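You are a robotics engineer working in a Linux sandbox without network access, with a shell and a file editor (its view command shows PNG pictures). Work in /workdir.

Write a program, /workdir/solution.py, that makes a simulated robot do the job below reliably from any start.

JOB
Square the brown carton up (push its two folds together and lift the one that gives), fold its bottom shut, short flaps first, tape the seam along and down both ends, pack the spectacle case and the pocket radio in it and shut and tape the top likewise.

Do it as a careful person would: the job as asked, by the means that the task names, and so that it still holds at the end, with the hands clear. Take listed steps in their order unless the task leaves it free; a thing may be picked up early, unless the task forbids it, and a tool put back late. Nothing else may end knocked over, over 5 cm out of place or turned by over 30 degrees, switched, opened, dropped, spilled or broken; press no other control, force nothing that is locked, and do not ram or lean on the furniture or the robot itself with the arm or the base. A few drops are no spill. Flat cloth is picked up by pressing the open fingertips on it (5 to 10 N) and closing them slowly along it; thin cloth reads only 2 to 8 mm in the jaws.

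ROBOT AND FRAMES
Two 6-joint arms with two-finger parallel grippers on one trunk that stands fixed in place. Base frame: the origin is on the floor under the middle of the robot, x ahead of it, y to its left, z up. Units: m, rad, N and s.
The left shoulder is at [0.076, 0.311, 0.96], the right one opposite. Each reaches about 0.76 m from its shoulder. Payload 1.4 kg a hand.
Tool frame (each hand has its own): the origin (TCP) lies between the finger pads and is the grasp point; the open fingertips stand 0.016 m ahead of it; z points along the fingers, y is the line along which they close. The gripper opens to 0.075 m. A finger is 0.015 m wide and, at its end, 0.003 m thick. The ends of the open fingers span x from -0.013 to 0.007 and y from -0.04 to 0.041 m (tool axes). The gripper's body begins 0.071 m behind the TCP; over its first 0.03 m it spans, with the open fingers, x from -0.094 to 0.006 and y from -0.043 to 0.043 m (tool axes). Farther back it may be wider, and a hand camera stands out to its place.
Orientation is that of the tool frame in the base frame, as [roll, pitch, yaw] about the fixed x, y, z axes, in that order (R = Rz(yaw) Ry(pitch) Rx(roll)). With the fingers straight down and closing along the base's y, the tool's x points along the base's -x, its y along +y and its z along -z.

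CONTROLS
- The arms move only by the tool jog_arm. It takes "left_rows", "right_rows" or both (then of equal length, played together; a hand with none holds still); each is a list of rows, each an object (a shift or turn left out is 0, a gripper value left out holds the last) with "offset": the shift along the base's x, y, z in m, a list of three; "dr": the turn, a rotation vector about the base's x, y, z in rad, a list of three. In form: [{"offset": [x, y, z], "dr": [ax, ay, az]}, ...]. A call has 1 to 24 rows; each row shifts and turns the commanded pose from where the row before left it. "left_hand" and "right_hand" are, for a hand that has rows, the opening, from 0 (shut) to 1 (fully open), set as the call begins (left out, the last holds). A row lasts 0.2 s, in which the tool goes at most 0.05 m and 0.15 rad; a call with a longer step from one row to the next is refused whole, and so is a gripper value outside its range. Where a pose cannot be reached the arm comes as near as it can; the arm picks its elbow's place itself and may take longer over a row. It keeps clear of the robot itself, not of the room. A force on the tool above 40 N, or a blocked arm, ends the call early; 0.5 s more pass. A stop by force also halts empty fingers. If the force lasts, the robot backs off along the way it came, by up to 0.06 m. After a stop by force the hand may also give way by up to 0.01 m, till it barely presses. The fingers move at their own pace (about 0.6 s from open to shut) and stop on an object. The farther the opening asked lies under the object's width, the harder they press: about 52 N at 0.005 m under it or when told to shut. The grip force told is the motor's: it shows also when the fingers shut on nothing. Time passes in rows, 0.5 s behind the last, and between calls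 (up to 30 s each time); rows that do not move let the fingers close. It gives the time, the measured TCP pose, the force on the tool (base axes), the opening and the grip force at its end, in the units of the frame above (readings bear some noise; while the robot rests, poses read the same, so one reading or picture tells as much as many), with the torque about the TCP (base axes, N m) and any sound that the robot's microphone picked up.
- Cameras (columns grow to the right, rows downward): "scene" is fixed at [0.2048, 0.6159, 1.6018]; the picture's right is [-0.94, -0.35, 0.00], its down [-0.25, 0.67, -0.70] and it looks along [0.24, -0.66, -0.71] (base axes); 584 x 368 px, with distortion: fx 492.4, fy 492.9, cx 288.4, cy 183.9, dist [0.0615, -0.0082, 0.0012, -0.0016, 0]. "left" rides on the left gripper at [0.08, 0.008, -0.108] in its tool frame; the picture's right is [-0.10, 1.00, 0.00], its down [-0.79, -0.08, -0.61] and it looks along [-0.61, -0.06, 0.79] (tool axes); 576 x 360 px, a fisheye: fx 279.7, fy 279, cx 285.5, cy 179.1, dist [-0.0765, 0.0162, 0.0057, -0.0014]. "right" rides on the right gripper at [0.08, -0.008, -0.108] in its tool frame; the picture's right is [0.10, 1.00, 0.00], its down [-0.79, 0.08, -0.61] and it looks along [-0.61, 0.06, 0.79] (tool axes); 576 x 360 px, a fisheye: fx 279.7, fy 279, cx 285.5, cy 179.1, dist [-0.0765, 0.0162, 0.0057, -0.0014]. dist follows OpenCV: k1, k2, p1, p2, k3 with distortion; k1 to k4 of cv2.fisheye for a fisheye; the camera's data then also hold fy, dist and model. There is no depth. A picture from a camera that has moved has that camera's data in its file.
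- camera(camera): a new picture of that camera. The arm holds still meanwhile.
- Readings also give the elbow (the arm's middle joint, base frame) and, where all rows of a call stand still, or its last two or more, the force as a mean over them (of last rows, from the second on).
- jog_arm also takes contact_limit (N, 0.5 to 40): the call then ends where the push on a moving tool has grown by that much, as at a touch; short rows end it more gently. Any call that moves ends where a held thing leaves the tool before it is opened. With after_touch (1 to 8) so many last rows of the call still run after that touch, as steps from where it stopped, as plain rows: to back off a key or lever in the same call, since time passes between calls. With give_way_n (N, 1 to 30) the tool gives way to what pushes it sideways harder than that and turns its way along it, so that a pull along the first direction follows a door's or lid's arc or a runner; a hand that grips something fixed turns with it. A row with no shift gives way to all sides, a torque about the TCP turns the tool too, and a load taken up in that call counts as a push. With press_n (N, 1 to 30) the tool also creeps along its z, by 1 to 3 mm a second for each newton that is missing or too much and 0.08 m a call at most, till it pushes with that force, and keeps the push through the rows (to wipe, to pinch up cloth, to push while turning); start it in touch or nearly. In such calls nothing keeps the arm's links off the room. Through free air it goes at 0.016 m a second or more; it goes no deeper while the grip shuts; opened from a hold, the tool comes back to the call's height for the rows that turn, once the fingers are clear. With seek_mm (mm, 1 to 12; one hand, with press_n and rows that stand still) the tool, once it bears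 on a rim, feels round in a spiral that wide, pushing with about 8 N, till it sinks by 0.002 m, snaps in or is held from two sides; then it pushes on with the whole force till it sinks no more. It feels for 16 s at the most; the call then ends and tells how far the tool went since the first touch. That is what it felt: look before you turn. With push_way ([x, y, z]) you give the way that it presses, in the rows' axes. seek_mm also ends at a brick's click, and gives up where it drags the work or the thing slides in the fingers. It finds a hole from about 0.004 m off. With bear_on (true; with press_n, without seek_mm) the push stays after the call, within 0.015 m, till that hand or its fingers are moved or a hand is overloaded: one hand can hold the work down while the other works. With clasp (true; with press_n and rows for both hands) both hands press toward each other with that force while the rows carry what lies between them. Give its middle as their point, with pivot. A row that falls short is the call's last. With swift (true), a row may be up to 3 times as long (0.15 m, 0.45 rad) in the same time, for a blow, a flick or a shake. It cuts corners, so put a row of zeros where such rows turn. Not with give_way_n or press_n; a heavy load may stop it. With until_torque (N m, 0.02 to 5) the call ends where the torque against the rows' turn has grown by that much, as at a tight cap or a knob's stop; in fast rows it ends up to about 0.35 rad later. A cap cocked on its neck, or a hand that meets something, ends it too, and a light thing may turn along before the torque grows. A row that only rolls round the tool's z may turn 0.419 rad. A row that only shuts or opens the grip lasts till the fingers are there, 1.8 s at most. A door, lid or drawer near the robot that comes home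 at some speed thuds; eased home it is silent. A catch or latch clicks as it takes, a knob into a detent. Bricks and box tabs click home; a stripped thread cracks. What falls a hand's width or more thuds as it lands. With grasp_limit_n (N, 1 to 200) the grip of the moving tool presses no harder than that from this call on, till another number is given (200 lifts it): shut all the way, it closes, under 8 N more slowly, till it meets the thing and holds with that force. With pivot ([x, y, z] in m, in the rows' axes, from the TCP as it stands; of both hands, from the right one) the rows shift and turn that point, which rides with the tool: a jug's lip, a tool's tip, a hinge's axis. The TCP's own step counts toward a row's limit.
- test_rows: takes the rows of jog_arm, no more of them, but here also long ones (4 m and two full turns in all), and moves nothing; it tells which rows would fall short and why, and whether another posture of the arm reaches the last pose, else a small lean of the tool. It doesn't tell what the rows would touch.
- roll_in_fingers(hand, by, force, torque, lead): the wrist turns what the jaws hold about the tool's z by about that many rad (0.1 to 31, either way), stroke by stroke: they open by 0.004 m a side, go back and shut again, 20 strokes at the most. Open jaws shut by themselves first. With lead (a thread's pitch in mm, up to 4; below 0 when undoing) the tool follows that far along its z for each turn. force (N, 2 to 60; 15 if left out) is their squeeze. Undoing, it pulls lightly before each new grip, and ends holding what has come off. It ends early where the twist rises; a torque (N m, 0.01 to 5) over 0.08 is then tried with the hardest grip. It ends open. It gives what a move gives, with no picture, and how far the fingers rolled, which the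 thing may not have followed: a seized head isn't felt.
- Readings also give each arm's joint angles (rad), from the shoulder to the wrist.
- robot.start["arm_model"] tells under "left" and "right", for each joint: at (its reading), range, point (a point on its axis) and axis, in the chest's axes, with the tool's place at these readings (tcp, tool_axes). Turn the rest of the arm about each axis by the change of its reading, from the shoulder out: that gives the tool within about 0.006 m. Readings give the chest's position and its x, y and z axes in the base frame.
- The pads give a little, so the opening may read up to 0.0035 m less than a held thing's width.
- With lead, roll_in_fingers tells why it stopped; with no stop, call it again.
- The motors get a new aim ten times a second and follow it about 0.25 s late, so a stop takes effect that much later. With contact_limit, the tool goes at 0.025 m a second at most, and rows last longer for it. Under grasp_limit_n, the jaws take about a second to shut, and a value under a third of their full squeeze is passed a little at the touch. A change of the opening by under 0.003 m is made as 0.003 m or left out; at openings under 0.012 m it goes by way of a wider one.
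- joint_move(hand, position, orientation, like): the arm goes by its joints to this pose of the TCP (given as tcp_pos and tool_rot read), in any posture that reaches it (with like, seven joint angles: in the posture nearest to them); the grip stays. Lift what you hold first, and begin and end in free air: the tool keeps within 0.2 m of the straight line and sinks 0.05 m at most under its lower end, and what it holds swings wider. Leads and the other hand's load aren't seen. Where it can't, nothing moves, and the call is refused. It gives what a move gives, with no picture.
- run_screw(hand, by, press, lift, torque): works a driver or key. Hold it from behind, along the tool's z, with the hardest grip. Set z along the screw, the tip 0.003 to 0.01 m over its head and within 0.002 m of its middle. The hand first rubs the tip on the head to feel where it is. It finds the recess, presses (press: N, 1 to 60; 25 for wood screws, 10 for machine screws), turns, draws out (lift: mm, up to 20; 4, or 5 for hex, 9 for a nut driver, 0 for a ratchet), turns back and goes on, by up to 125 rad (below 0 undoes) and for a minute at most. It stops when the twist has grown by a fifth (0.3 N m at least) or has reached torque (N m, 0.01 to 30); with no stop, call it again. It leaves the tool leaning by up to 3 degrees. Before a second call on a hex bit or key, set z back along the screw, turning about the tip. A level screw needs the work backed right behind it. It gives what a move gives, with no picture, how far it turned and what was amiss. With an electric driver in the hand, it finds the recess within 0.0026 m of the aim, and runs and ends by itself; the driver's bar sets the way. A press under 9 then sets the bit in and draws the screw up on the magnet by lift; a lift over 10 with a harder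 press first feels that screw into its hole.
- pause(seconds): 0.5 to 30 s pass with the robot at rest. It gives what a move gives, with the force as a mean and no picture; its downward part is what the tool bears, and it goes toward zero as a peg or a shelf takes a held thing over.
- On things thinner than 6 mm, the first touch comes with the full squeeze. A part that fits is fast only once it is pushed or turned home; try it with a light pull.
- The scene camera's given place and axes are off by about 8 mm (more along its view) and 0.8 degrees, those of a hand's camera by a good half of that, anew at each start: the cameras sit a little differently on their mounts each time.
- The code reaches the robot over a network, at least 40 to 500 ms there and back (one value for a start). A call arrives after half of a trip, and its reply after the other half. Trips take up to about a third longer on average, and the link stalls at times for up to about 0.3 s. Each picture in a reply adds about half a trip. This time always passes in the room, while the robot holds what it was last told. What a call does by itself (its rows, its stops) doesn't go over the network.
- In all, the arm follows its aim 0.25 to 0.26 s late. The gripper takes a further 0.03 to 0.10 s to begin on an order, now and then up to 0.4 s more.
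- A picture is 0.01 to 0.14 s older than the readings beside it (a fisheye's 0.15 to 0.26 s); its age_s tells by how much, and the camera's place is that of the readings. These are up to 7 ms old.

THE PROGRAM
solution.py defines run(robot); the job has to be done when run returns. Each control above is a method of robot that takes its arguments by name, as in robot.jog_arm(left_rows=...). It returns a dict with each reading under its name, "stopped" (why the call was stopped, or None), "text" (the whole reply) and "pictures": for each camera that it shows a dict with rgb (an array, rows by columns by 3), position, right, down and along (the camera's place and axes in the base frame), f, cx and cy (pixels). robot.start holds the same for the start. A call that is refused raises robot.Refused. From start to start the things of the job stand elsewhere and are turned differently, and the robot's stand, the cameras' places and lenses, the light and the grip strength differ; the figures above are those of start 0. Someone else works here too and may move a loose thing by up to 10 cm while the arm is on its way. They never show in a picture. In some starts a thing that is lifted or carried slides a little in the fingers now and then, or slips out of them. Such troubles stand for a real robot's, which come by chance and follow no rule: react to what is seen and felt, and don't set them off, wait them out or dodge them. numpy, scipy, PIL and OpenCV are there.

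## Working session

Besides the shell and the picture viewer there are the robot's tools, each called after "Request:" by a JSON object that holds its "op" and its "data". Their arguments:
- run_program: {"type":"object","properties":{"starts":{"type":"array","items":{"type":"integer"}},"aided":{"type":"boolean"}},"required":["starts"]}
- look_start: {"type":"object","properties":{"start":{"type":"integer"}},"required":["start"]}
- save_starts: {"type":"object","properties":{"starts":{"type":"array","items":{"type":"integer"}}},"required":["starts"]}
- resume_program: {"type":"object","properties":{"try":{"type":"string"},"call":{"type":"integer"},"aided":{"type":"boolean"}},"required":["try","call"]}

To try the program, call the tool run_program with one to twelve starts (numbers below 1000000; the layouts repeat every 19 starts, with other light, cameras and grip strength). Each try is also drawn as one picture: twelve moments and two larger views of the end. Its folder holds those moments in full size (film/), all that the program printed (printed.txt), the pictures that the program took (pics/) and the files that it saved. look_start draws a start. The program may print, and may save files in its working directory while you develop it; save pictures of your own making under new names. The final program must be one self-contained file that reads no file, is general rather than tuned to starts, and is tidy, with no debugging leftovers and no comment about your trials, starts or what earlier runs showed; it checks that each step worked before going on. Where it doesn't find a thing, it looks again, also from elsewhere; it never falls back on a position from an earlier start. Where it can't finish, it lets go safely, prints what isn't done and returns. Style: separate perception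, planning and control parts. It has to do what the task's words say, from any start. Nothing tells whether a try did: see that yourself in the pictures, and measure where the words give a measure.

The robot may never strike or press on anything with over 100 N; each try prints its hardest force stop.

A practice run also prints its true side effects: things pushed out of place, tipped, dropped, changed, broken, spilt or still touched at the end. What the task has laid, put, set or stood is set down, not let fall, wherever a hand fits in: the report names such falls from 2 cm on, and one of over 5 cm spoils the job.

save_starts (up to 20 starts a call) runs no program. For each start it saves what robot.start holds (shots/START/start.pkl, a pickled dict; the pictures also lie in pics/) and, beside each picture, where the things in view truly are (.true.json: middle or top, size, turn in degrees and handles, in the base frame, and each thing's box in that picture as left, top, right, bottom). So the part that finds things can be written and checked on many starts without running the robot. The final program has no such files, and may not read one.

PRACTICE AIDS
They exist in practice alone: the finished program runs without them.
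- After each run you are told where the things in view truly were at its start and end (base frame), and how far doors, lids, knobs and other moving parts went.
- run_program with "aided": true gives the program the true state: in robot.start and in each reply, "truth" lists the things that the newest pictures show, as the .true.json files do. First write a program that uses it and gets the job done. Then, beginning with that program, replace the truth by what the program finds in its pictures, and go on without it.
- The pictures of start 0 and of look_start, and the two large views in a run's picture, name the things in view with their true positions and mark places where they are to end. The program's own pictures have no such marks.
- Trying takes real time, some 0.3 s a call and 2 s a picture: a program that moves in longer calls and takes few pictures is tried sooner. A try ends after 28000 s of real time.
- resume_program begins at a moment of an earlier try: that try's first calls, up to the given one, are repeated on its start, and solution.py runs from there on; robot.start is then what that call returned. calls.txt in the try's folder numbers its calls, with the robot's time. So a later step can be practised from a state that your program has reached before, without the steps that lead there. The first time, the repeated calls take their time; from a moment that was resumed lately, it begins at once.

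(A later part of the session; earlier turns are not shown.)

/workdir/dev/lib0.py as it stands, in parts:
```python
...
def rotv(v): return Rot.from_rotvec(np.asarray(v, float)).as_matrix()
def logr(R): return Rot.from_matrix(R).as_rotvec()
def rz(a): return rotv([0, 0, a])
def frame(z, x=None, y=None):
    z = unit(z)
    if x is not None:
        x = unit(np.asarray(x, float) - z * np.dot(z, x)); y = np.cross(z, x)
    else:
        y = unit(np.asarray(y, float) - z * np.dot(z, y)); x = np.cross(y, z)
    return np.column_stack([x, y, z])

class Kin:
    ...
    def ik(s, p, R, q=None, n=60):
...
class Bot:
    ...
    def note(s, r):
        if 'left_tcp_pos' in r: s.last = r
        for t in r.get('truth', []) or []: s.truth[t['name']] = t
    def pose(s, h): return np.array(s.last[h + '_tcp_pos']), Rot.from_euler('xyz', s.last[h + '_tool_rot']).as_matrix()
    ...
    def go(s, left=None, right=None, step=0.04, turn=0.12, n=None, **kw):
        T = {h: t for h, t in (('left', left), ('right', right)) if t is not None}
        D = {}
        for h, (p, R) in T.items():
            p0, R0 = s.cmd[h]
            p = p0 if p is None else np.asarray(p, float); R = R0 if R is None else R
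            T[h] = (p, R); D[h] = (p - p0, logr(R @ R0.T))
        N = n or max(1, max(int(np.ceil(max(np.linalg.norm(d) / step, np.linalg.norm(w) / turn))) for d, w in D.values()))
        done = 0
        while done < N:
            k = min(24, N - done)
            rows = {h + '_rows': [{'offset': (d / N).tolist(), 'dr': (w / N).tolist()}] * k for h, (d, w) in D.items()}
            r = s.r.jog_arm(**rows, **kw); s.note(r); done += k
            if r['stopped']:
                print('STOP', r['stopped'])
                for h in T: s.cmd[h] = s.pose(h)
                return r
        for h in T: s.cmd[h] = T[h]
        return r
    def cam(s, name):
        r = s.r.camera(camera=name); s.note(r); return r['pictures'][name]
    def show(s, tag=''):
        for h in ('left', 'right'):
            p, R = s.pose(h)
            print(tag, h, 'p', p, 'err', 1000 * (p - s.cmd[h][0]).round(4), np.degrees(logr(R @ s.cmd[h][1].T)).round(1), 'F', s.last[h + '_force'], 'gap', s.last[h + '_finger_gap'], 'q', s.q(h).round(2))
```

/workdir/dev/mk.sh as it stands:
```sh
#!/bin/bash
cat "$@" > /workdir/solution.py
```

View /workdir/pics/tops.png

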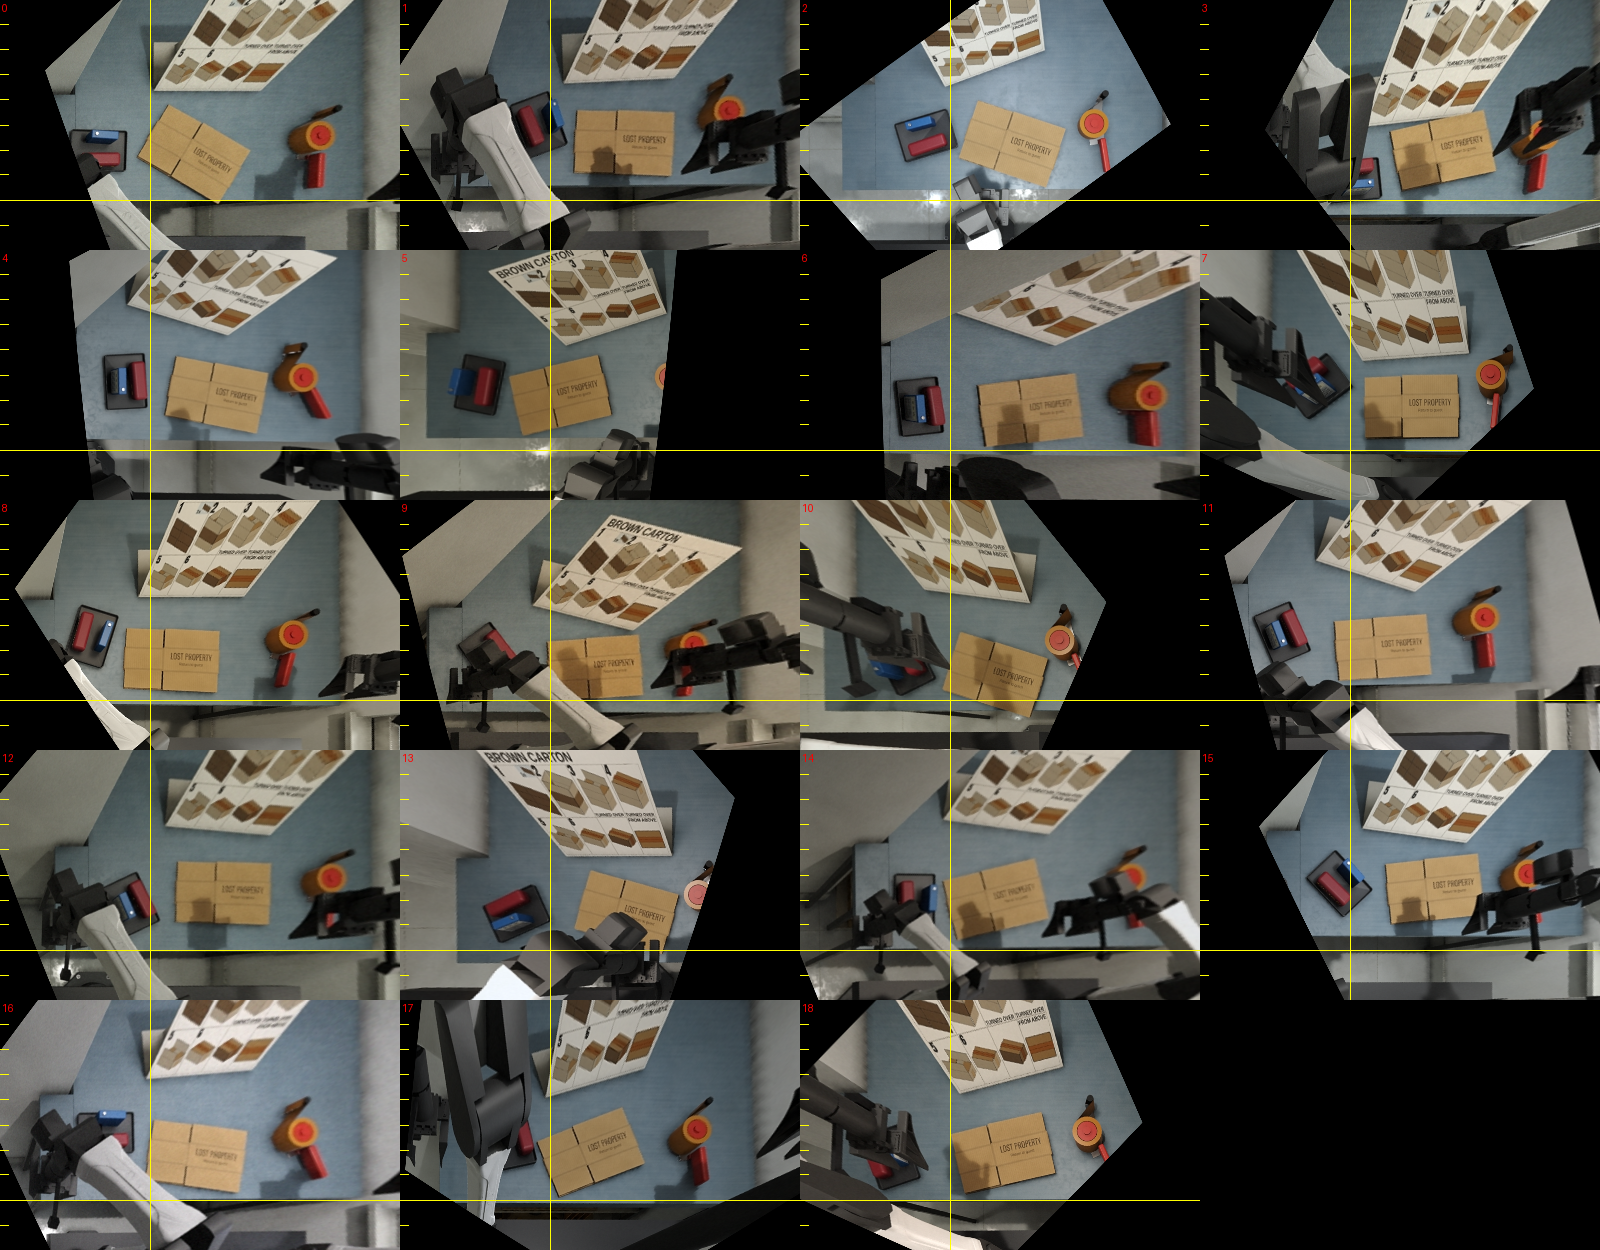

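Request:
{"op": "run_program", "data": {"starts": [0], "aided": true}}

```text
start 0: the program ran to its end; ended at 15 s after 13 calls; force stops 0; side effects: none; picture: runs/002_start0/film.png
truly, at the start (base frame, m): brown carton middle [0.52, -0.091, 0.737], turned -121.0 degrees; spectacle case middle [0.456, 0.22, 0.757], turned 0.0 degrees; brown carton inside top [0.486, -0.071, 0.813], turned -121.0 degrees; pocket radio middle [0.538, 0.217, 0.77], turned 86.0 degrees; brown carton right wall middle [0.425, -0.25, 0.739], turned to 2.0 degrees (shut 90.0, open 0.0); brown carton right bottom flap middle [0.357, -0.209, 0.739], turned to -0.0 degrees (shut 90.0, open 0.0); red tape gun middle [0.497, -0.593, 0.764], turned -3.0 degrees; brown carton back wall middle [0.443, -0.22, 0.746], turned to 178.0 degrees (shut 90.0, open 0.0); brown carton back bottom flap middle [0.371, -0.177, 0.746], turned to 0.0 degrees (shut 90.0, open 0.0); brown carton back top flap middle [0.515, -0.263, 0.746], turned to 0.0 degrees (shut 90.0, open 0.0); lost property tray middle [0.496, 0.218, 0.742], turned -2.0 degrees
truly, at the end (base frame, m): brown carton middle [0.52, -0.091, 0.737], turned -121.0 degrees; spectacle case middle [0.456, 0.22, 0.757], turned 0.0 degrees; brown carton inside top [0.486, -0.071, 0.813], turned -121.0 degrees; pocket radio middle [0.538, 0.217, 0.77], turned 86.0 degrees; brown carton back wall middle [0.443, -0.22, 0.746], turned to 178.0 degrees (shut 90.0, open 0.0); brown carton back bottom flap middle [0.371, -0.177, 0.746], turned to 0.0 degrees (shut 90.0, open 0.0); brown carton right bottom flap middle [0.357, -0.209, 0.739], turned to -0.0 degrees (shut 90.0, open 0.0); brown carton back top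 flap middle [0.515, -0.263, 0.746], turned to 0.0 degrees (shut 90.0, open 0.0); brown carton left bottom flap middle [0.47, -0.02, 0.743], turned to 0.0 degrees (shut 90.0, open 0.0); brown carton front bottom flap middle [0.448, -0.048, 0.737], turned to 0.0 degrees (shut 90.0, open 0.0); brown carton left wall middle [0.538, -0.061, 0.743], turned to 2.0 degrees (shut 90.0, open 0.0); brown carton front top flap middle [0.592, -0.134, 0.737], turned to 0.0 degrees (shut 90.0, open 0.0); brown carton left top flap middle [0.607, -0.102, 0.743], turned to 0.0 degrees (shut 90.0, open 0.0); lost property tray middle [0.496, 0.218, 0.742], turned -2.0 degrees; red tape gun middle [0.497, -0.593, 0.764], turned -3.0 degrees
truly, parts that move: brown carton right wall turns from 90 (shut) to 0 (open) degrees: 2 at the start, 2 to 2 on the way, 2 at the end; brown carton right bottom flap turns from 90 (shut) to 0 (open) degrees: -0 at the start, -0 to -0 on the way, -0 at the end; brown carton back wall turns from 90 (shut) to 0 (open) degrees: 178 at the start, 178 to 178 on the way, 178 at the end; brown carton back bottom flap turns from 90 (shut) to 0 (open) degrees: 0 at the start, 0 to 0 on the way, 0 at the end; brown carton back top flap turns from 90 (shut) to 0 (open) degrees: 0 at the start, 0 to 0 on the way, 0 at the end; brown carton right top flap turns from 90 (shut) to 0 (open) degrees: -0 at the start, -0 to -0 on the way, -0 at the end; brown carton front top flap turns from 90 (shut) to 0 (open) degrees: 0 at the start, 0 to 0 on the way, 0 at the end; brown carton front bottom flap turns from 90 (shut) to 0 (open) degrees: 0 at the start, 0 to 0 on the way, 0 at the end
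0.0, 0.96]
chest axes: [[1.0, 0.0, 0.0], [0.0, 1.0, 0.0], [0.0, 0.0, 1.0]]
dict_keys(['stopped', 'text', 'time', 'left_tcp_pos', 'left_tool_rot', 'left_force', 'left_ft_torque', 'left_finger_gap', 'left_grasp_force', 'left_joint angles', 'left_elbow', 'right_tcp_pos', 'right_tool_rot', 'right_force', 'right_ft_torque', 'right_finger_gap', 'right_grasp_force', 'right_joint angles', 'right_elbow', 'right hand out of reach, approached as far as the arm can', "right joints allow a turn about the tool's z of", 'chest position', 'chest axes', 'truth', 'pictures'])
dict_keys([])
ik (array([-0.4558,  1.4416,  0.0349,  1.5359,  1.7221, -0.3615]), np.float64(0.09233131152463422))
 left p [0.2565 0.4722 0.9598] err [0. 0. 0.] [0. 0. 0.] F [-0.5, 0.9, -0.5] gap 0.075 q [-0.61  0.08  1.82  1.23  1.59 -0.61]
 right p [ 0.4463 -0.5902  0.8902] err [-104.9   -4.9   24.6] [ -3.1 -19.   -1.3] F [-7.3, 4.8, -3.4] gap 0.075 q [-0.59  1.01  0.67  1.34  1.6  -0.45]
ik (array([-0.4623,  0.8672,  1.0793,  0.9802,  1.6337,  0.3831]), np.float64(1.7348609875387057e-06))
 left p [0.2565 0.4722 0.9598] err [0. 0. 0.] [0. 0. 0.] F [0.1, -1.1, -0.3] gap 0.075 q [-0.61  0.08  1.82  1.23  1.59 -0.61]
 right p [ 0.361  -0.4952  0.8891] err [-133.8   14.7   36.6] [ -5.2 -10.2  -1.4] F [1.3, -1.5, 0.2] gap 0.075 q [-0.6   0.17  2.02  0.53  1.58  0.28]
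ik (array([-0.6397,  1.18  ,  0.5422,  1.3113,  1.4173, -1.1395]), np.float64(0.035116583687363014))
 left p [0.2566 0.472  0.9598] err [ 0.1 -0.2  0. ] [-0.  -0.  -0.1] F [0.3, 0.7, -0.3] gap 0.075 q [-0.61  0.08  1.82  1.23  1.59 -0.61]
 right p [ 0.3631 -0.6262  0.8825] err [-136.7   18.8   36. ] [ 8.1 -7.5 -1.3] F [-4.7, 4.9, -1.4] gap 0.075 q [-0.86  0.77  1.13  1.24  1.22 -1.34]
ik (array([0.1008, 0.6304, 0.9903, 1.1111, 1.6103, 0.1916]), np.float64(5.591258633438405e-06))
 left p [0.2562 0.4725 0.9598] err [-0.3  0.3  0. ] [-0.  -0.   0.1] F [0.6, -0.1, -0.9] gap 0.075 q [-0.61  0.08  1.82  1.23  1.59 -0.61]
 right p [ 0.4004 -0.2326  1.0183] err [-136.5   17.3   35.1] [  3.2 -10.9  -0.7] F [-0.5, -0.8, -0.8] gap 0.075 q [ 0.19 -0.1   1.84  0.8   1.64  0.29]
ik (array([ 0.6064, -0.0603,  1.8273,  0.5608,  1.1036, -0.3026]), np.float64(2.1858241105959515e-06))
 left p [0.3496 0.0266 1.0476] err [2.5 2.7 0.3] [0.1 0.2 0.5] F [1.7, -0.9, 2.0] gap 0.075 q [ 0.6  -0.06  1.82  0.56  1.1  -0.3 ]
 right p [ 0.4005 -0.233   1.0183] err [-136.4   16.9   35.1] [  3.2 -10.9  -0.7] F [0.0, 0.1, 0.8] gap 0.075 q [ 0.19 -0.1   1.84  0.8   1.63  0.29]
```

```bash
cd /workdir/runs/002_start0; ls . pics film; cat calls.txt | cut -c1-250; grep -n "out of reach" -A1 printed.txt | cut -c1-400; head -c 300 printed.txt; grep -n "jog_arm" printed.txt | cut -c1-400
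cat > /workdir/dev/mont.py <<'EOF'
import sys
from PIL import Image, ImageDraw
# usage: mont.py out cols scale files...
out=sys.argv[1]; cols=int(sys.argv[2]); sc=float(sys.argv[3]); fs=sys.argv[4:]
ims=[Image.open(f).convert('RGB') for f in fs]
W=int(max(i.size[0] for i in ims)*sc); H=int(max(i.size[1] for i in ims)*sc)
m=Image.new('RGB',(W*cols,H*((len(ims)+cols-1)//cols)))
for k,(f,i) in enumerate(zip(fs,ims)):
    i=i.resize((int(i.size[0]*sc),int(i.size[1]*sc)),Image.LANCZOS); ImageDraw.Draw(i).text((3,3),f.split('/')[-1][:-4],fill='yellow')
    m.paste(i,((k%cols)*W,(k//cols)*H))
m.save(out)
EOF
python3 /workdir/dev/mont.py /workdir/pics/a.png 2 1.5 $(ls pics/*.png | grep -v 000_ | head -6)
```

```text
.:
calls.txt
film
film.png
pics
printed.txt
solution.py

film:
00_0s.png
01_0s.png
02_5s.png
03_5s.png
04_5s.png
05_11s.png
06_11s.png
07_15s.png
08_15s.png
09_15s.png
10_15s.png
11_15s.png

pics:
000_left.json
000_left.png
000_right.json
000_right.png
000_scene.json
000_scene.png
002_right.json
002_right.png
004_right.json
004_right.png
007_right.json
007_right.png
009_right.json
009_right.png
012_right.json
012_right.png
014_left.json
014_left.png
015_scene.json
015_scene.png
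1 2.0 s jog_arm
2 2.1 s camera
3 2.9 s jog_arm
4 3.0 s camera
5 5.3 s jog_arm
6 5.4 s camera
7 8.4 s jog_arm
8 8.5 s camera
9 11.4 s jog_arm
10 11.5 s camera
11 14.5 s jog_arm
12 14.6 s camera
13 14.8 s camera
23:right hand out of reach, approached as far as the arm can: row 7 (row 7: joint 4 at its end (1 is at the shoulder); short by 0.029 m and 0.017 rad)
24-right joints allow a turn about the tool's z of: [0.175, -1.571]
--
27:dict_keys(['stopped', 'text', 'time', 'left_tcp_pos', 'left_tool_rot', 'left_force', 'left_ft_torque', 'left_finger_gap', 'left_grasp_force', 'left_joint angles', 'left_elbow', 'right_tcp_pos', 'right_tool_rot', 'right_force', 'right_ft_torque', 'right_finger_gap', 'right_grasp_force', 'right_joint angles', 'right_elbow', 'right hand out of reach, approached as far as the arm can', "right joint
28-dict_keys([])
[{'name': 'brown carton', 'centre': [0.52, -0.091, 0.737], 'size': [0.22, 0.091, 0.004], 'yaw': -121.0, 'tilt': 0, 'foot_top_z': [0.735, 0.738]}, {'name': 'spectacle case', 'centre': [0.456, 0.22, 0.757], 'size': [0.052, 0.15, 0.036], 'yaw': 0.0, 'tilt': 0, 'foot_top_z': [0.739, 0.775]}, {'name': 'b
```

View /workdir/pics/a.png

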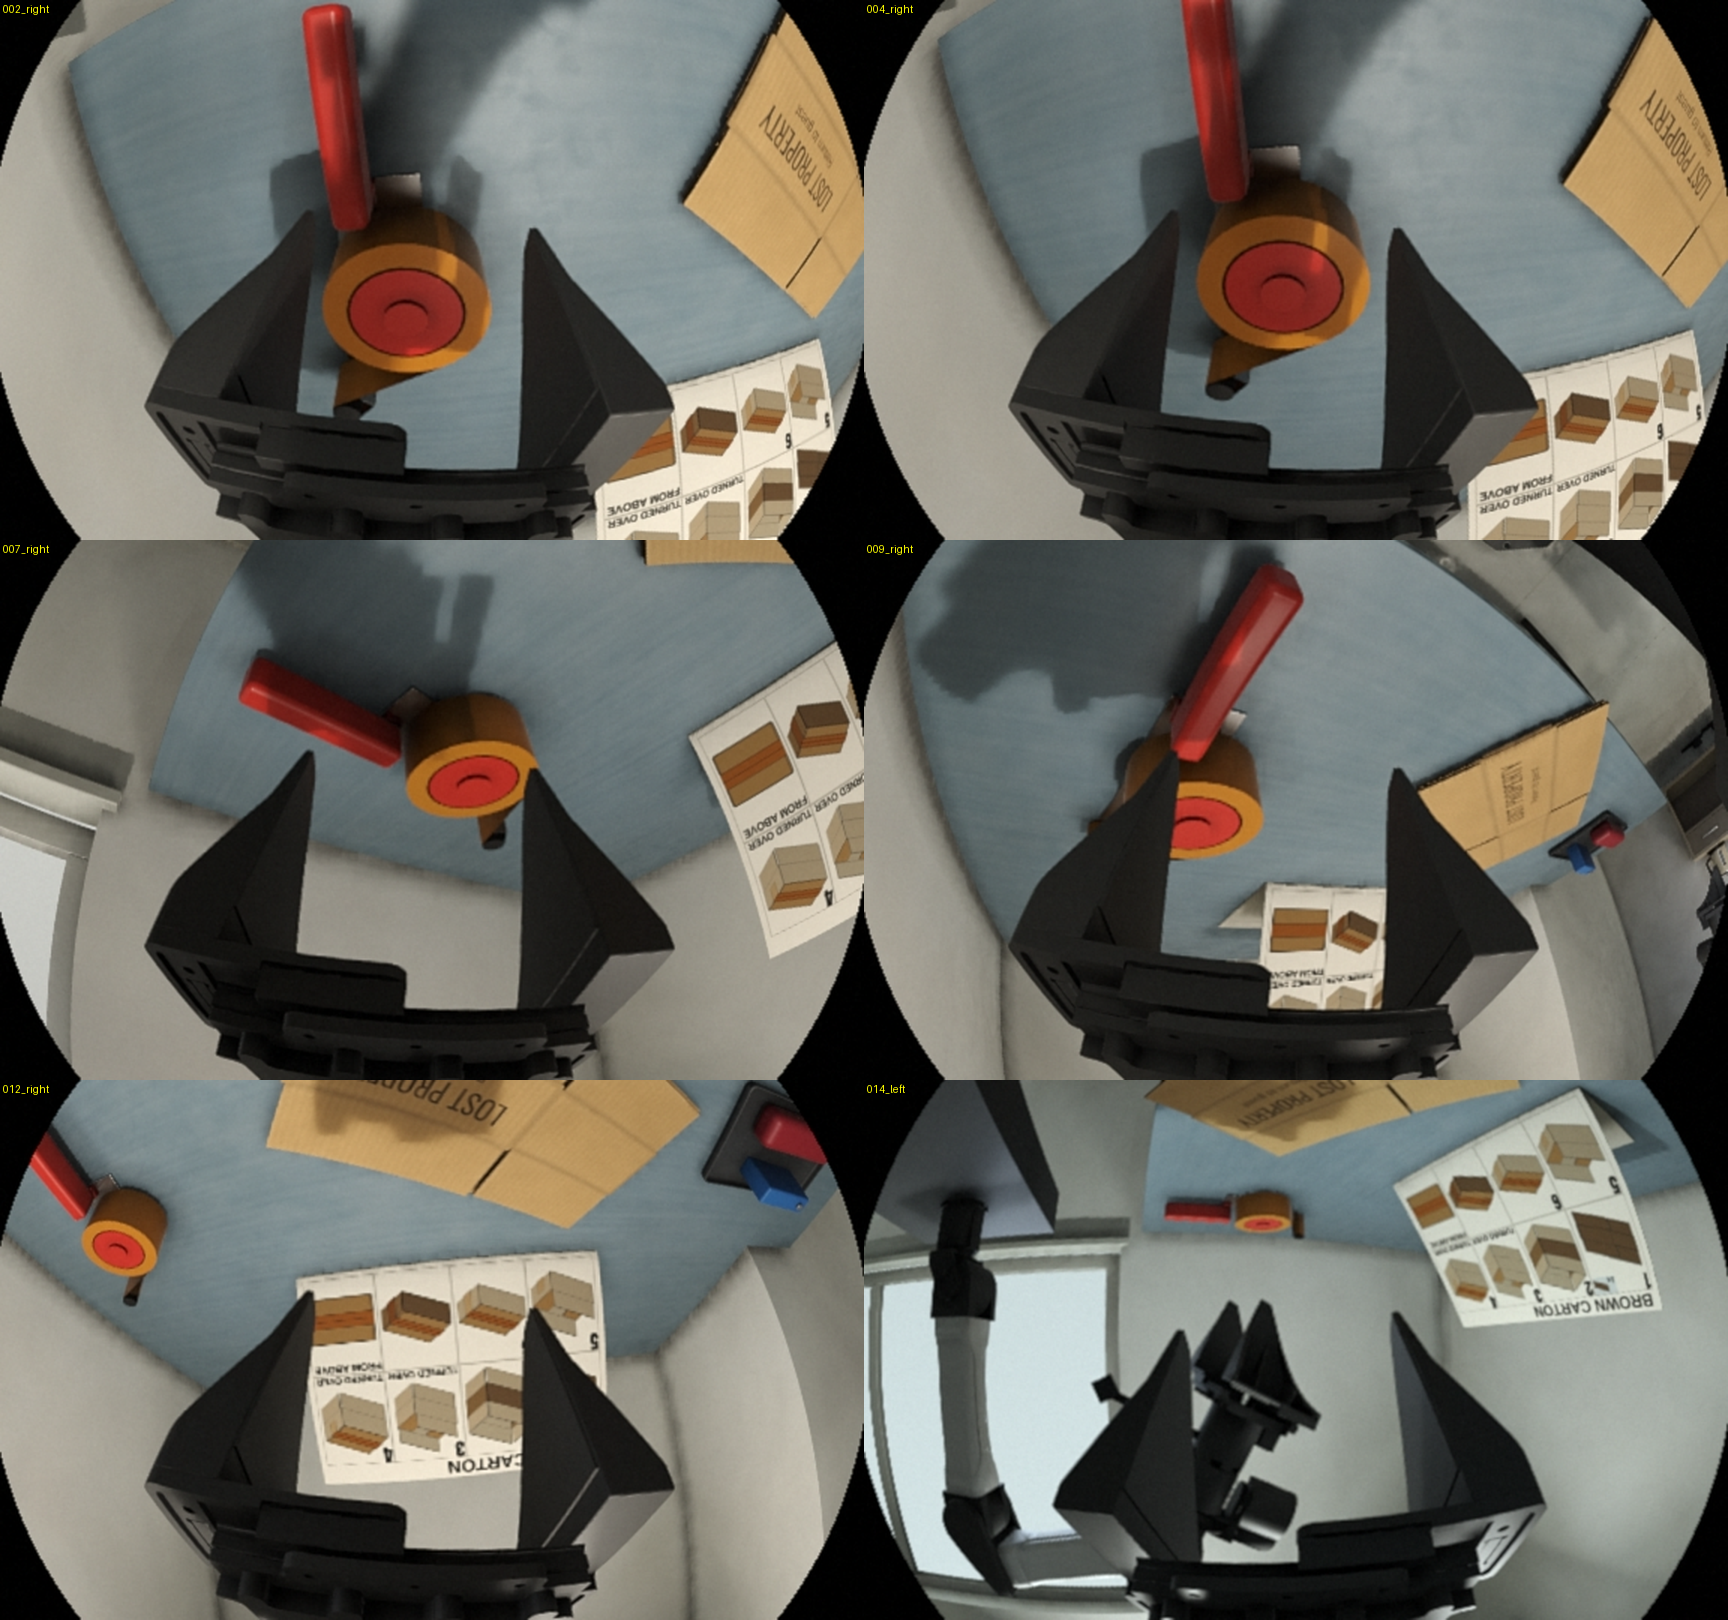

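```bash
cd /workdir/dev && cat >> lib0.py <<'EOF'
    def look(s, h, campos, target, up=(0, 0, -1), **kw):
        sg = 1 if h == 'right' else -1
        Ct = frame([-0.61, 0.06 * sg, 0.79], x=[0.10 * sg, 1, 0])
        R = frame(np.array(target, float) - campos, y=-np.array(up, float)) @ Ct.T
        p = np.array(campos) - R @ np.array([0.08, -0.008 * sg, -0.108])
        return p, R
    def ok(s, h, p, R):
        q, e = s.kin[h].ik(np.asarray(p, float), R, s.q(h)); return e < 1e-3, q.round(2), round(e, 4)
def tool(yaw=0, tilt=0, roll=0):
    """fingers tilted from straight down toward heading yaw; then rolled about the vertical sense"""
    return rz(np.radians(yaw)) @ rotv([0, -np.radians(tilt), 0]) @ rz(np.radians(roll)) @ frame([0, 0, -1], x=[-1, 0, 0])
EOF
python3 - <<'EOF'
import re
s=open('/workdir/dev/lib0.py').read()
s=s.replace("""            if r['stopped']:
                print('STOP', r['stopped'])""","""            short = [k + ': ' + str(r[k]) for k in r if 'out of reach' in k]
            if r['stopped'] or short:
                print('STOP', r['stopped'], short)""")
open('/workdir/dev/lib0.py','w').write(s)
EOF
cat > e2.py <<'EOF'
def run(robot):
    b = Bot(robot)
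    g = b.truth['red tape gun']; H = np.array(g['handles'][0])
    R = tool(g['yaw']-2, 0)
    b.go(right=(H+[0,0,0.1], R)); b.show('above')
    for k in range(3):
        b.go(right=(H+[0,0,0.08], R)); b.go(right=(H+[0,0,0.1], R)); print(b.pose('right')[0]-b.cmd['right'][0])
    b.cam('right')
    b.go(right=(H+[0,0,0.0], R), step=0.02); b.show('at'); b.cam('right')
    b.go(right=(None,None), n=5, right_hand=0); b.show('grip'); b.cam('right')
    b.go(right=(H+[0,0,0.15], R), step=0.02); b.show('up'); b.cam('right'); print(b.truth['red tape gun'])
    R2 = tool(70, 0)
    p2 = np.array([0.35,-0.25,0.93])
    b.go(right=(p2, R2)); b.show('side'); b.cam('right'); print(b.truth['red tape gun'])
    roller = p2 + rz(np.radians(70)) @ [0.235,-0.01,0]
    for off,up in (([-0.08,0.16,0.04],[0,0,-1]),([-0.04,0.12,0.14],[0,0,-1]),([-0.1,0.1,-0.04],[0,0,-1]),([0.0,0.16,0.1],[0,0,-1])):
        t = b.look('left', roller+off, roller+[0,0,0.05], up); print(b.ok('left',*t))
        if b.ok('left',*t)[0]:
            b.go(left=t); b.cam('left')
    b.cam('scene')
EOF
./mk.sh lib0.py e2.py
```

```text
(no output)
```

Request:
{"op": "run_program", "data": {"starts": [0], "aided": true}}

```text
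start 0: the program ran to its end; ended at 25 s after 23 calls; force stops 0; side effects: tape gun is still touched; picture: runs/003_start0/film.png
truly, at the start (base frame, m): brown carton middle [0.52, -0.091, 0.737], turned -121.0 degrees; spectacle case middle [0.456, 0.22, 0.757], turned 0.0 degrees; brown carton inside top [0.486, -0.071, 0.813], turned -121.0 degrees; pocket radio middle [0.538, 0.217, 0.77], turned 86.0 degrees; brown carton right wall middle [0.425, -0.25, 0.739], turned to 2.0 degrees (shut 90.0, open 0.0); brown carton right bottom flap middle [0.357, -0.209, 0.739], turned to -0.0 degrees (shut 90.0, open 0.0); red tape gun middle [0.497, -0.593, 0.764], turned -3.0 degrees; brown carton back wall middle [0.443, -0.22, 0.746], turned to 178.0 degrees (shut 90.0, open 0.0); brown carton back bottom flap middle [0.371, -0.177, 0.746], turned to 0.0 degrees (shut 90.0, open 0.0); brown carton back top flap middle [0.515, -0.263, 0.746], turned to 0.0 degrees (shut 90.0, open 0.0); lost property tray middle [0.496, 0.218, 0.742], turned -2.0 degrees
truly, at the end (base frame, m): brown carton middle [0.52, -0.091, 0.737], turned -121.0 degrees; spectacle case middle [0.456, 0.22, 0.757], turned 0.0 degrees; brown carton inside top [0.486, -0.071, 0.813], turned -121.0 degrees; pocket radio middle [0.538, 0.217, 0.77], turned 86.0 degrees; red tape gun middle [0.337, -0.147, 0.928], turned 66.0 degrees; brown carton back bottom flap middle [0.371, -0.177, 0.746], turned to 0.0 degrees (shut 90.0, open 0.0); brown carton back wall middle [0.443, -0.22, 0.746], turned to 178.0 degrees (shut 90.0, open 0.0); brown carton left bottom flap middle [0.47, -0.02, 0.743], turned to 0.0 degrees (shut 90.0, open 0.0); brown carton front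 bottom flap middle [0.448, -0.048, 0.737], turned to 0.0 degrees (shut 90.0, open 0.0); brown carton left wall middle [0.538, -0.061, 0.743], turned to 2.0 degrees (shut 90.0, open 0.0); brown carton back top flap middle [0.515, -0.263, 0.746], turned to 0.0 degrees (shut 90.0, open 0.0); brown carton left top flap middle [0.607, -0.102, 0.743], turned to 0.0 degrees (shut 90.0, open 0.0); brown carton front top flap middle [0.592, -0.134, 0.737], turned to 0.0 degrees (shut 90.0, open 0.0); lost property tray middle [0.496, 0.218, 0.742], turned -2.0 degrees
truly, parts that move: brown carton right wall turns from 90 (shut) to 0 (open) degrees: 2 at the start, 2 to 2 on the way, 2 at the end; brown carton right bottom flap turns from 90 (shut) to 0 (open) degrees: -0 at the start, -0 to -0 on the way, -0 at the end; brown carton back wall turns from 90 (shut) to 0 (open) degrees: 178 at the start, 178 to 178 on the way, 178 at the end; brown carton back bottom flap turns from 90 (shut) to 0 (open) degrees: 0 at the start, 0 to 0 on the way, 0 at the end; brown carton back top flap turns from 90 (shut) to 0 (open) degrees: 0 at the start, 0 to 0 on the way, 0 at the end; brown carton right top flap turns from 90 (shut) to 0 (open) degrees: -0 at the start, -0 to -0 on the way, -0 at the end; brown carton front bottom flap turns from 90 (shut) to 0 (open) degrees: 0 at the start, 0 to 0 on the way, 0 at the end; brown carton left bottom flap turns from 90 (shut) to 0 (open) degrees: 0 at the start, 0 to 0 on the way, 0 at the end
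above left p [0.2566 0.4721 0.9598] err [ 0.1 -0.1  0. ] [-0.  -0.  -0.1] F [-0.1, 1.0, 0.1] gap 0.075 q [-0.61  0.08  1.82  1.23  1.59 -0.61]
above right p [ 0.4021 -0.6078  0.8649] err [ 0.1 -1.8  0.9] [-0.5 -0.2 -0.1] F [-4.7, 3.7, -1.5] gap 0.075 q [-0.68  1.    0.8   1.34  1.57 -0.59]
[-0.0018  0.     -0.0027]
[-0.0004 -0.0015  0.0023]
[-0.0014 -0.0008  0.0001]
at left p [0.2565 0.4722 0.9598] err [0. 0. 0.] [0. 0. 0.] F [-0.5, -0.3, -1.0] gap 0.075 q [-0.61  0.08  1.82  1.23  1.59 -0.61]
at right p [ 0.4017 -0.6069  0.7681] err [-0.3 -0.9  4.1] [-0.3 -0.2  0. ] F [2.9, -1.3, 0.3] gap 0.075 q [-0.68  1.08  1.03  1.02  1.57 -0.59]
grip left p [0.2565 0.4722 0.9598] err [0. 0. 0.] [0. 0. 0.] F [0.3, 0.6, -0.5] gap 0.075 q [-0.61  0.08  1.82  1.23  1.59 -0.61]
grip right p [ 0.4011 -0.6087  0.7673] err [-0.9 -2.7  3.3] [-0.9  0.2 -0. ] F [1.2, -0.8, 1.5] gap 0.0219 q [-0.68  1.09  1.03  1.02  1.58 -0.59]
STOP None ['right hand out of reach, approached as far as the arm can: row 8 (row 8: joint 4 at its end (1 is at the shoulder); short by 0.008 m and 0.0 rad)']
up left p [0.2564 0.4723 0.9598] err [-0.1  0.1  0. ] [0. 0. 0.] F [0.0, 0.0, -0.2] gap 0.075 q [-0.61  0.08  1.82  1.23  1.59 -0.61]
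up right p [ 0.4349 -0.6324  0.8929] err [0. 0. 0.] [0. 0. 0.] F [-9.2, 5.8, -7.9] gap 0.0219 q [-0.67  1.04  0.61  1.33  1.58 -0.59]
{'name': 'red tape gun', 'centre': [0.523, -0.608, 0.879], 'size': [0.307, 0.125, 0.058], 'yaw': -9.0, 'tilt': 7, 'foot_top_z': [0.832, 0.925], 'handles': [[0.428, -0.61, 0.868]]}
side left p [0.2563 0.4724 0.9598] err [-0.2  0.2  0. ] [0. 0. 0.] F [-0.6, 0.6, 0.0] gap 0.075 q [-0.61  0.08  1.82  1.23  1.59 -0.61]
side right p [ 0.3186 -0.2236  0.9409] err [-31.4  26.4  10.9] [-6.1  7.9 -0.4] F [4.1, 2.0, -2.7] gap 0.0219 q [ 0.43  0.26  1.72  1.33  1.61 -0.78]
{'name': 'red tape gun', 'centre': [0.345, -0.144, 0.934], 'size': [0.307, 0.125, 0.058], 'yaw': 65.0, 'tilt': 10, 'foot_top_z': [0.878, 0.99], 'handles': [[0.322, -0.235, 0.944]]}
(np.True_, array([ 0.55,  0.18,  1.9 ,  0.17,  1.12, -0.24]), np.float64(0.0))
(np.False_, array([ 0.69,  0.93,  0.42,  1.53,  1.42, -0.44]), np.float64(0.0398))
(np.True_, array([ 0.67,  0.23,  2.44, -1.01,  1.45,  0.09]), np.float64(0.0))
(np.True_, array([ 0.56,  0.65,  0.97,  1.17,  1.07, -0.82]), np.float64(0.0))
```

```bash
cd /workdir/runs/003_start0; ls pics/*.png; python3 /workdir/dev/mont.py /workdir/pics/a.png 2 1.5 $(ls pics/*.png | grep -v 000_ | tail -6)
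```

```text
pics/000_left.png
pics/000_right.png
pics/000_scene.png
pics/009_right.png
pics/011_right.png
pics/014_right.png
pics/016_right.png
pics/019_right.png
pics/021_left.png
pics/024_left.png
pics/026_left.png
pics/027_scene.png
```

View /workdir/pics/a.png

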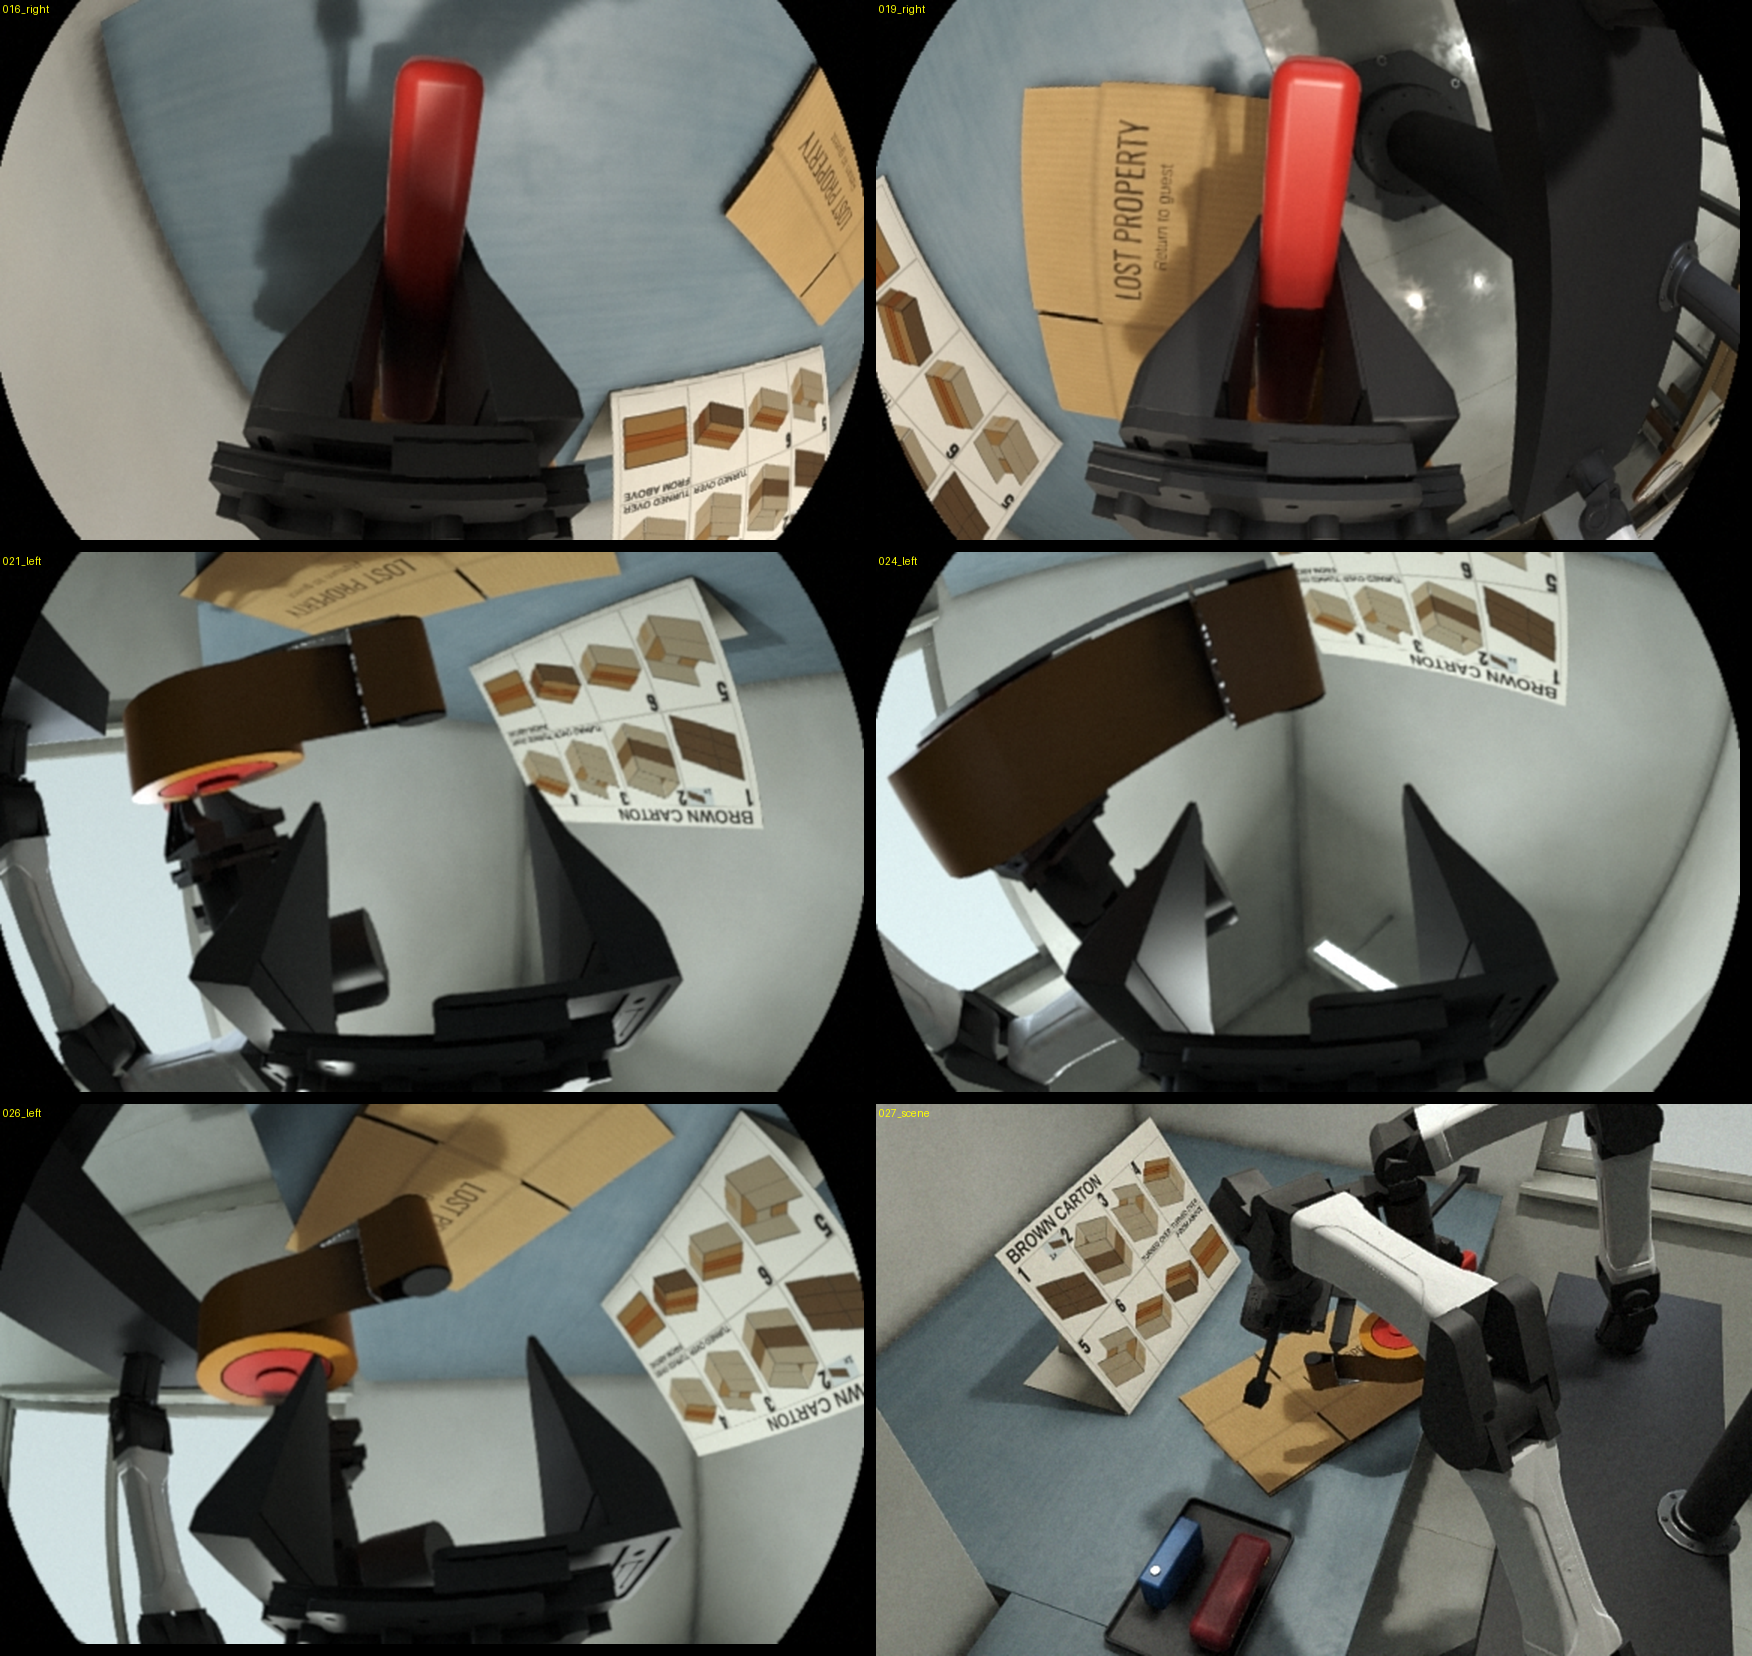

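```bash
cd /workdir/dev && cat >> lib0.py <<'EOF'
def tell(b, tag='', cams=('scene',)):
    seen = {}
    for c in cams:
        r = b.r.camera(camera=c); b.note(r)
        for t in r.get('truth', []): seen[t['name']] = t
    o = [f"[{tag}] t={b.last['time']:.0f}"]
    c = seen.get('brown carton')
    if c: o.append(f"c={c['centre']} yaw={c['yaw']} tilt={c['tilt']}")
    for n, t in seen.items():
        if 'now' in t: o.append(''.join(w[0] if w != 'back' else 'k' for w in n.split()[2:]) + f"={t['now']:.0f}")
    print(' '.join(o), 'F', b.last['left_force'], b.last['right_force'])
    return seen
def path(b, left=None, right=None, **kw):
    """lists of absolute poses, one a row"""
    T = {h: t for h, t in (('left', left), ('right', right)) if t is not None}
    rows = {}
    for h, L in T.items():
        p0, R0 = b.cmd[h]; rows[h] = []
        for p, R in L:
            p = np.asarray(p, float)
            rows[h].append({'offset': (p - p0).tolist(), 'dr': logr(R @ R0.T).tolist()}); p0, R0 = p, R
    N = len(next(iter(rows.values())))
    for i in range(0, N, 24):
        r = b.r.jog_arm(**{h + '_rows': v[i:i + 24] for h, v in rows.items()}, **kw); b.note(r)
        short = [k + ': ' + str(r[k]) for k in r if 'out of reach' in k]
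        if r['stopped'] or short:
            print('STOP', r['stopped'], short)
            for h in T: b.cmd[h] = b.pose(h)
            return r
    for h, L in T.items(): b.cmd[h] = (np.asarray(L[-1][0], float), L[-1][1])
    return r
def tipped(p, R, d=0.016): return np.asarray(p, float) - d * R[:, 2], R
EOF
cat > e3.py <<'EOF'
def run(robot):
    b = Bot(robot)
    c = b.truth['brown carton']; C = np.array(c['centre']); C[2]=0.735
    u = rz(np.radians(c['yaw']))[:,0]; up=np.array([0,0,1.])
    Lf = C - 0.110*u; Cr = C+0.108*u; Rf = Cr+0.146*u
    RL = tool(-55, 35); RR = tool(30, 25)
    for h,p,R in (('left',Lf,RL),('right',Rf,RR),('right',Cr+0.14*up-0.06*u,RR)): print(b.ok(h,*tipped(p,R)))
    b.go(left=tipped(Lf-0.03*u+0.06*up,RL), right=tipped(Rf+0.03*u+0.06*up,RR), left_hand=0, right_hand=0)
    b.go(left=tipped(Lf-0.03*u+0.0*up,RL), right=tipped(Rf+0.03*u+0.0*up,RR), step=0.015); b.show('down')
    tell(b,'down',('scene','left','right'))
    b.go(left=tipped(Lf+0.00*u+0.0*up,RL), right=tipped(Rf-0.005*u+0.0*up,RR), step=0.01); b.show('push')
    tell(b,'push')
    def arc(a, r=0.135): return tipped(Cr + r*(np.cos(np.radians(a))*u+np.sin(np.radians(a))*up), RR)
    for a0,a1 in ((0,10),(10,30),(30,60),(60,90)):
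        path(b, right=[arc(a) for a in np.linspace(a0,a1,7)[1:]]); tell(b,f'arc{a1}')
    b.show()
    b.go(right=(b.cmd['right'][0]+0.08*u,None),step=0.01); tell(b,'released')
    robot.pause(seconds=10); tell(b,'10s')
EOF
./mk.sh lib0.py e3.py
```

```text
(no output)
```

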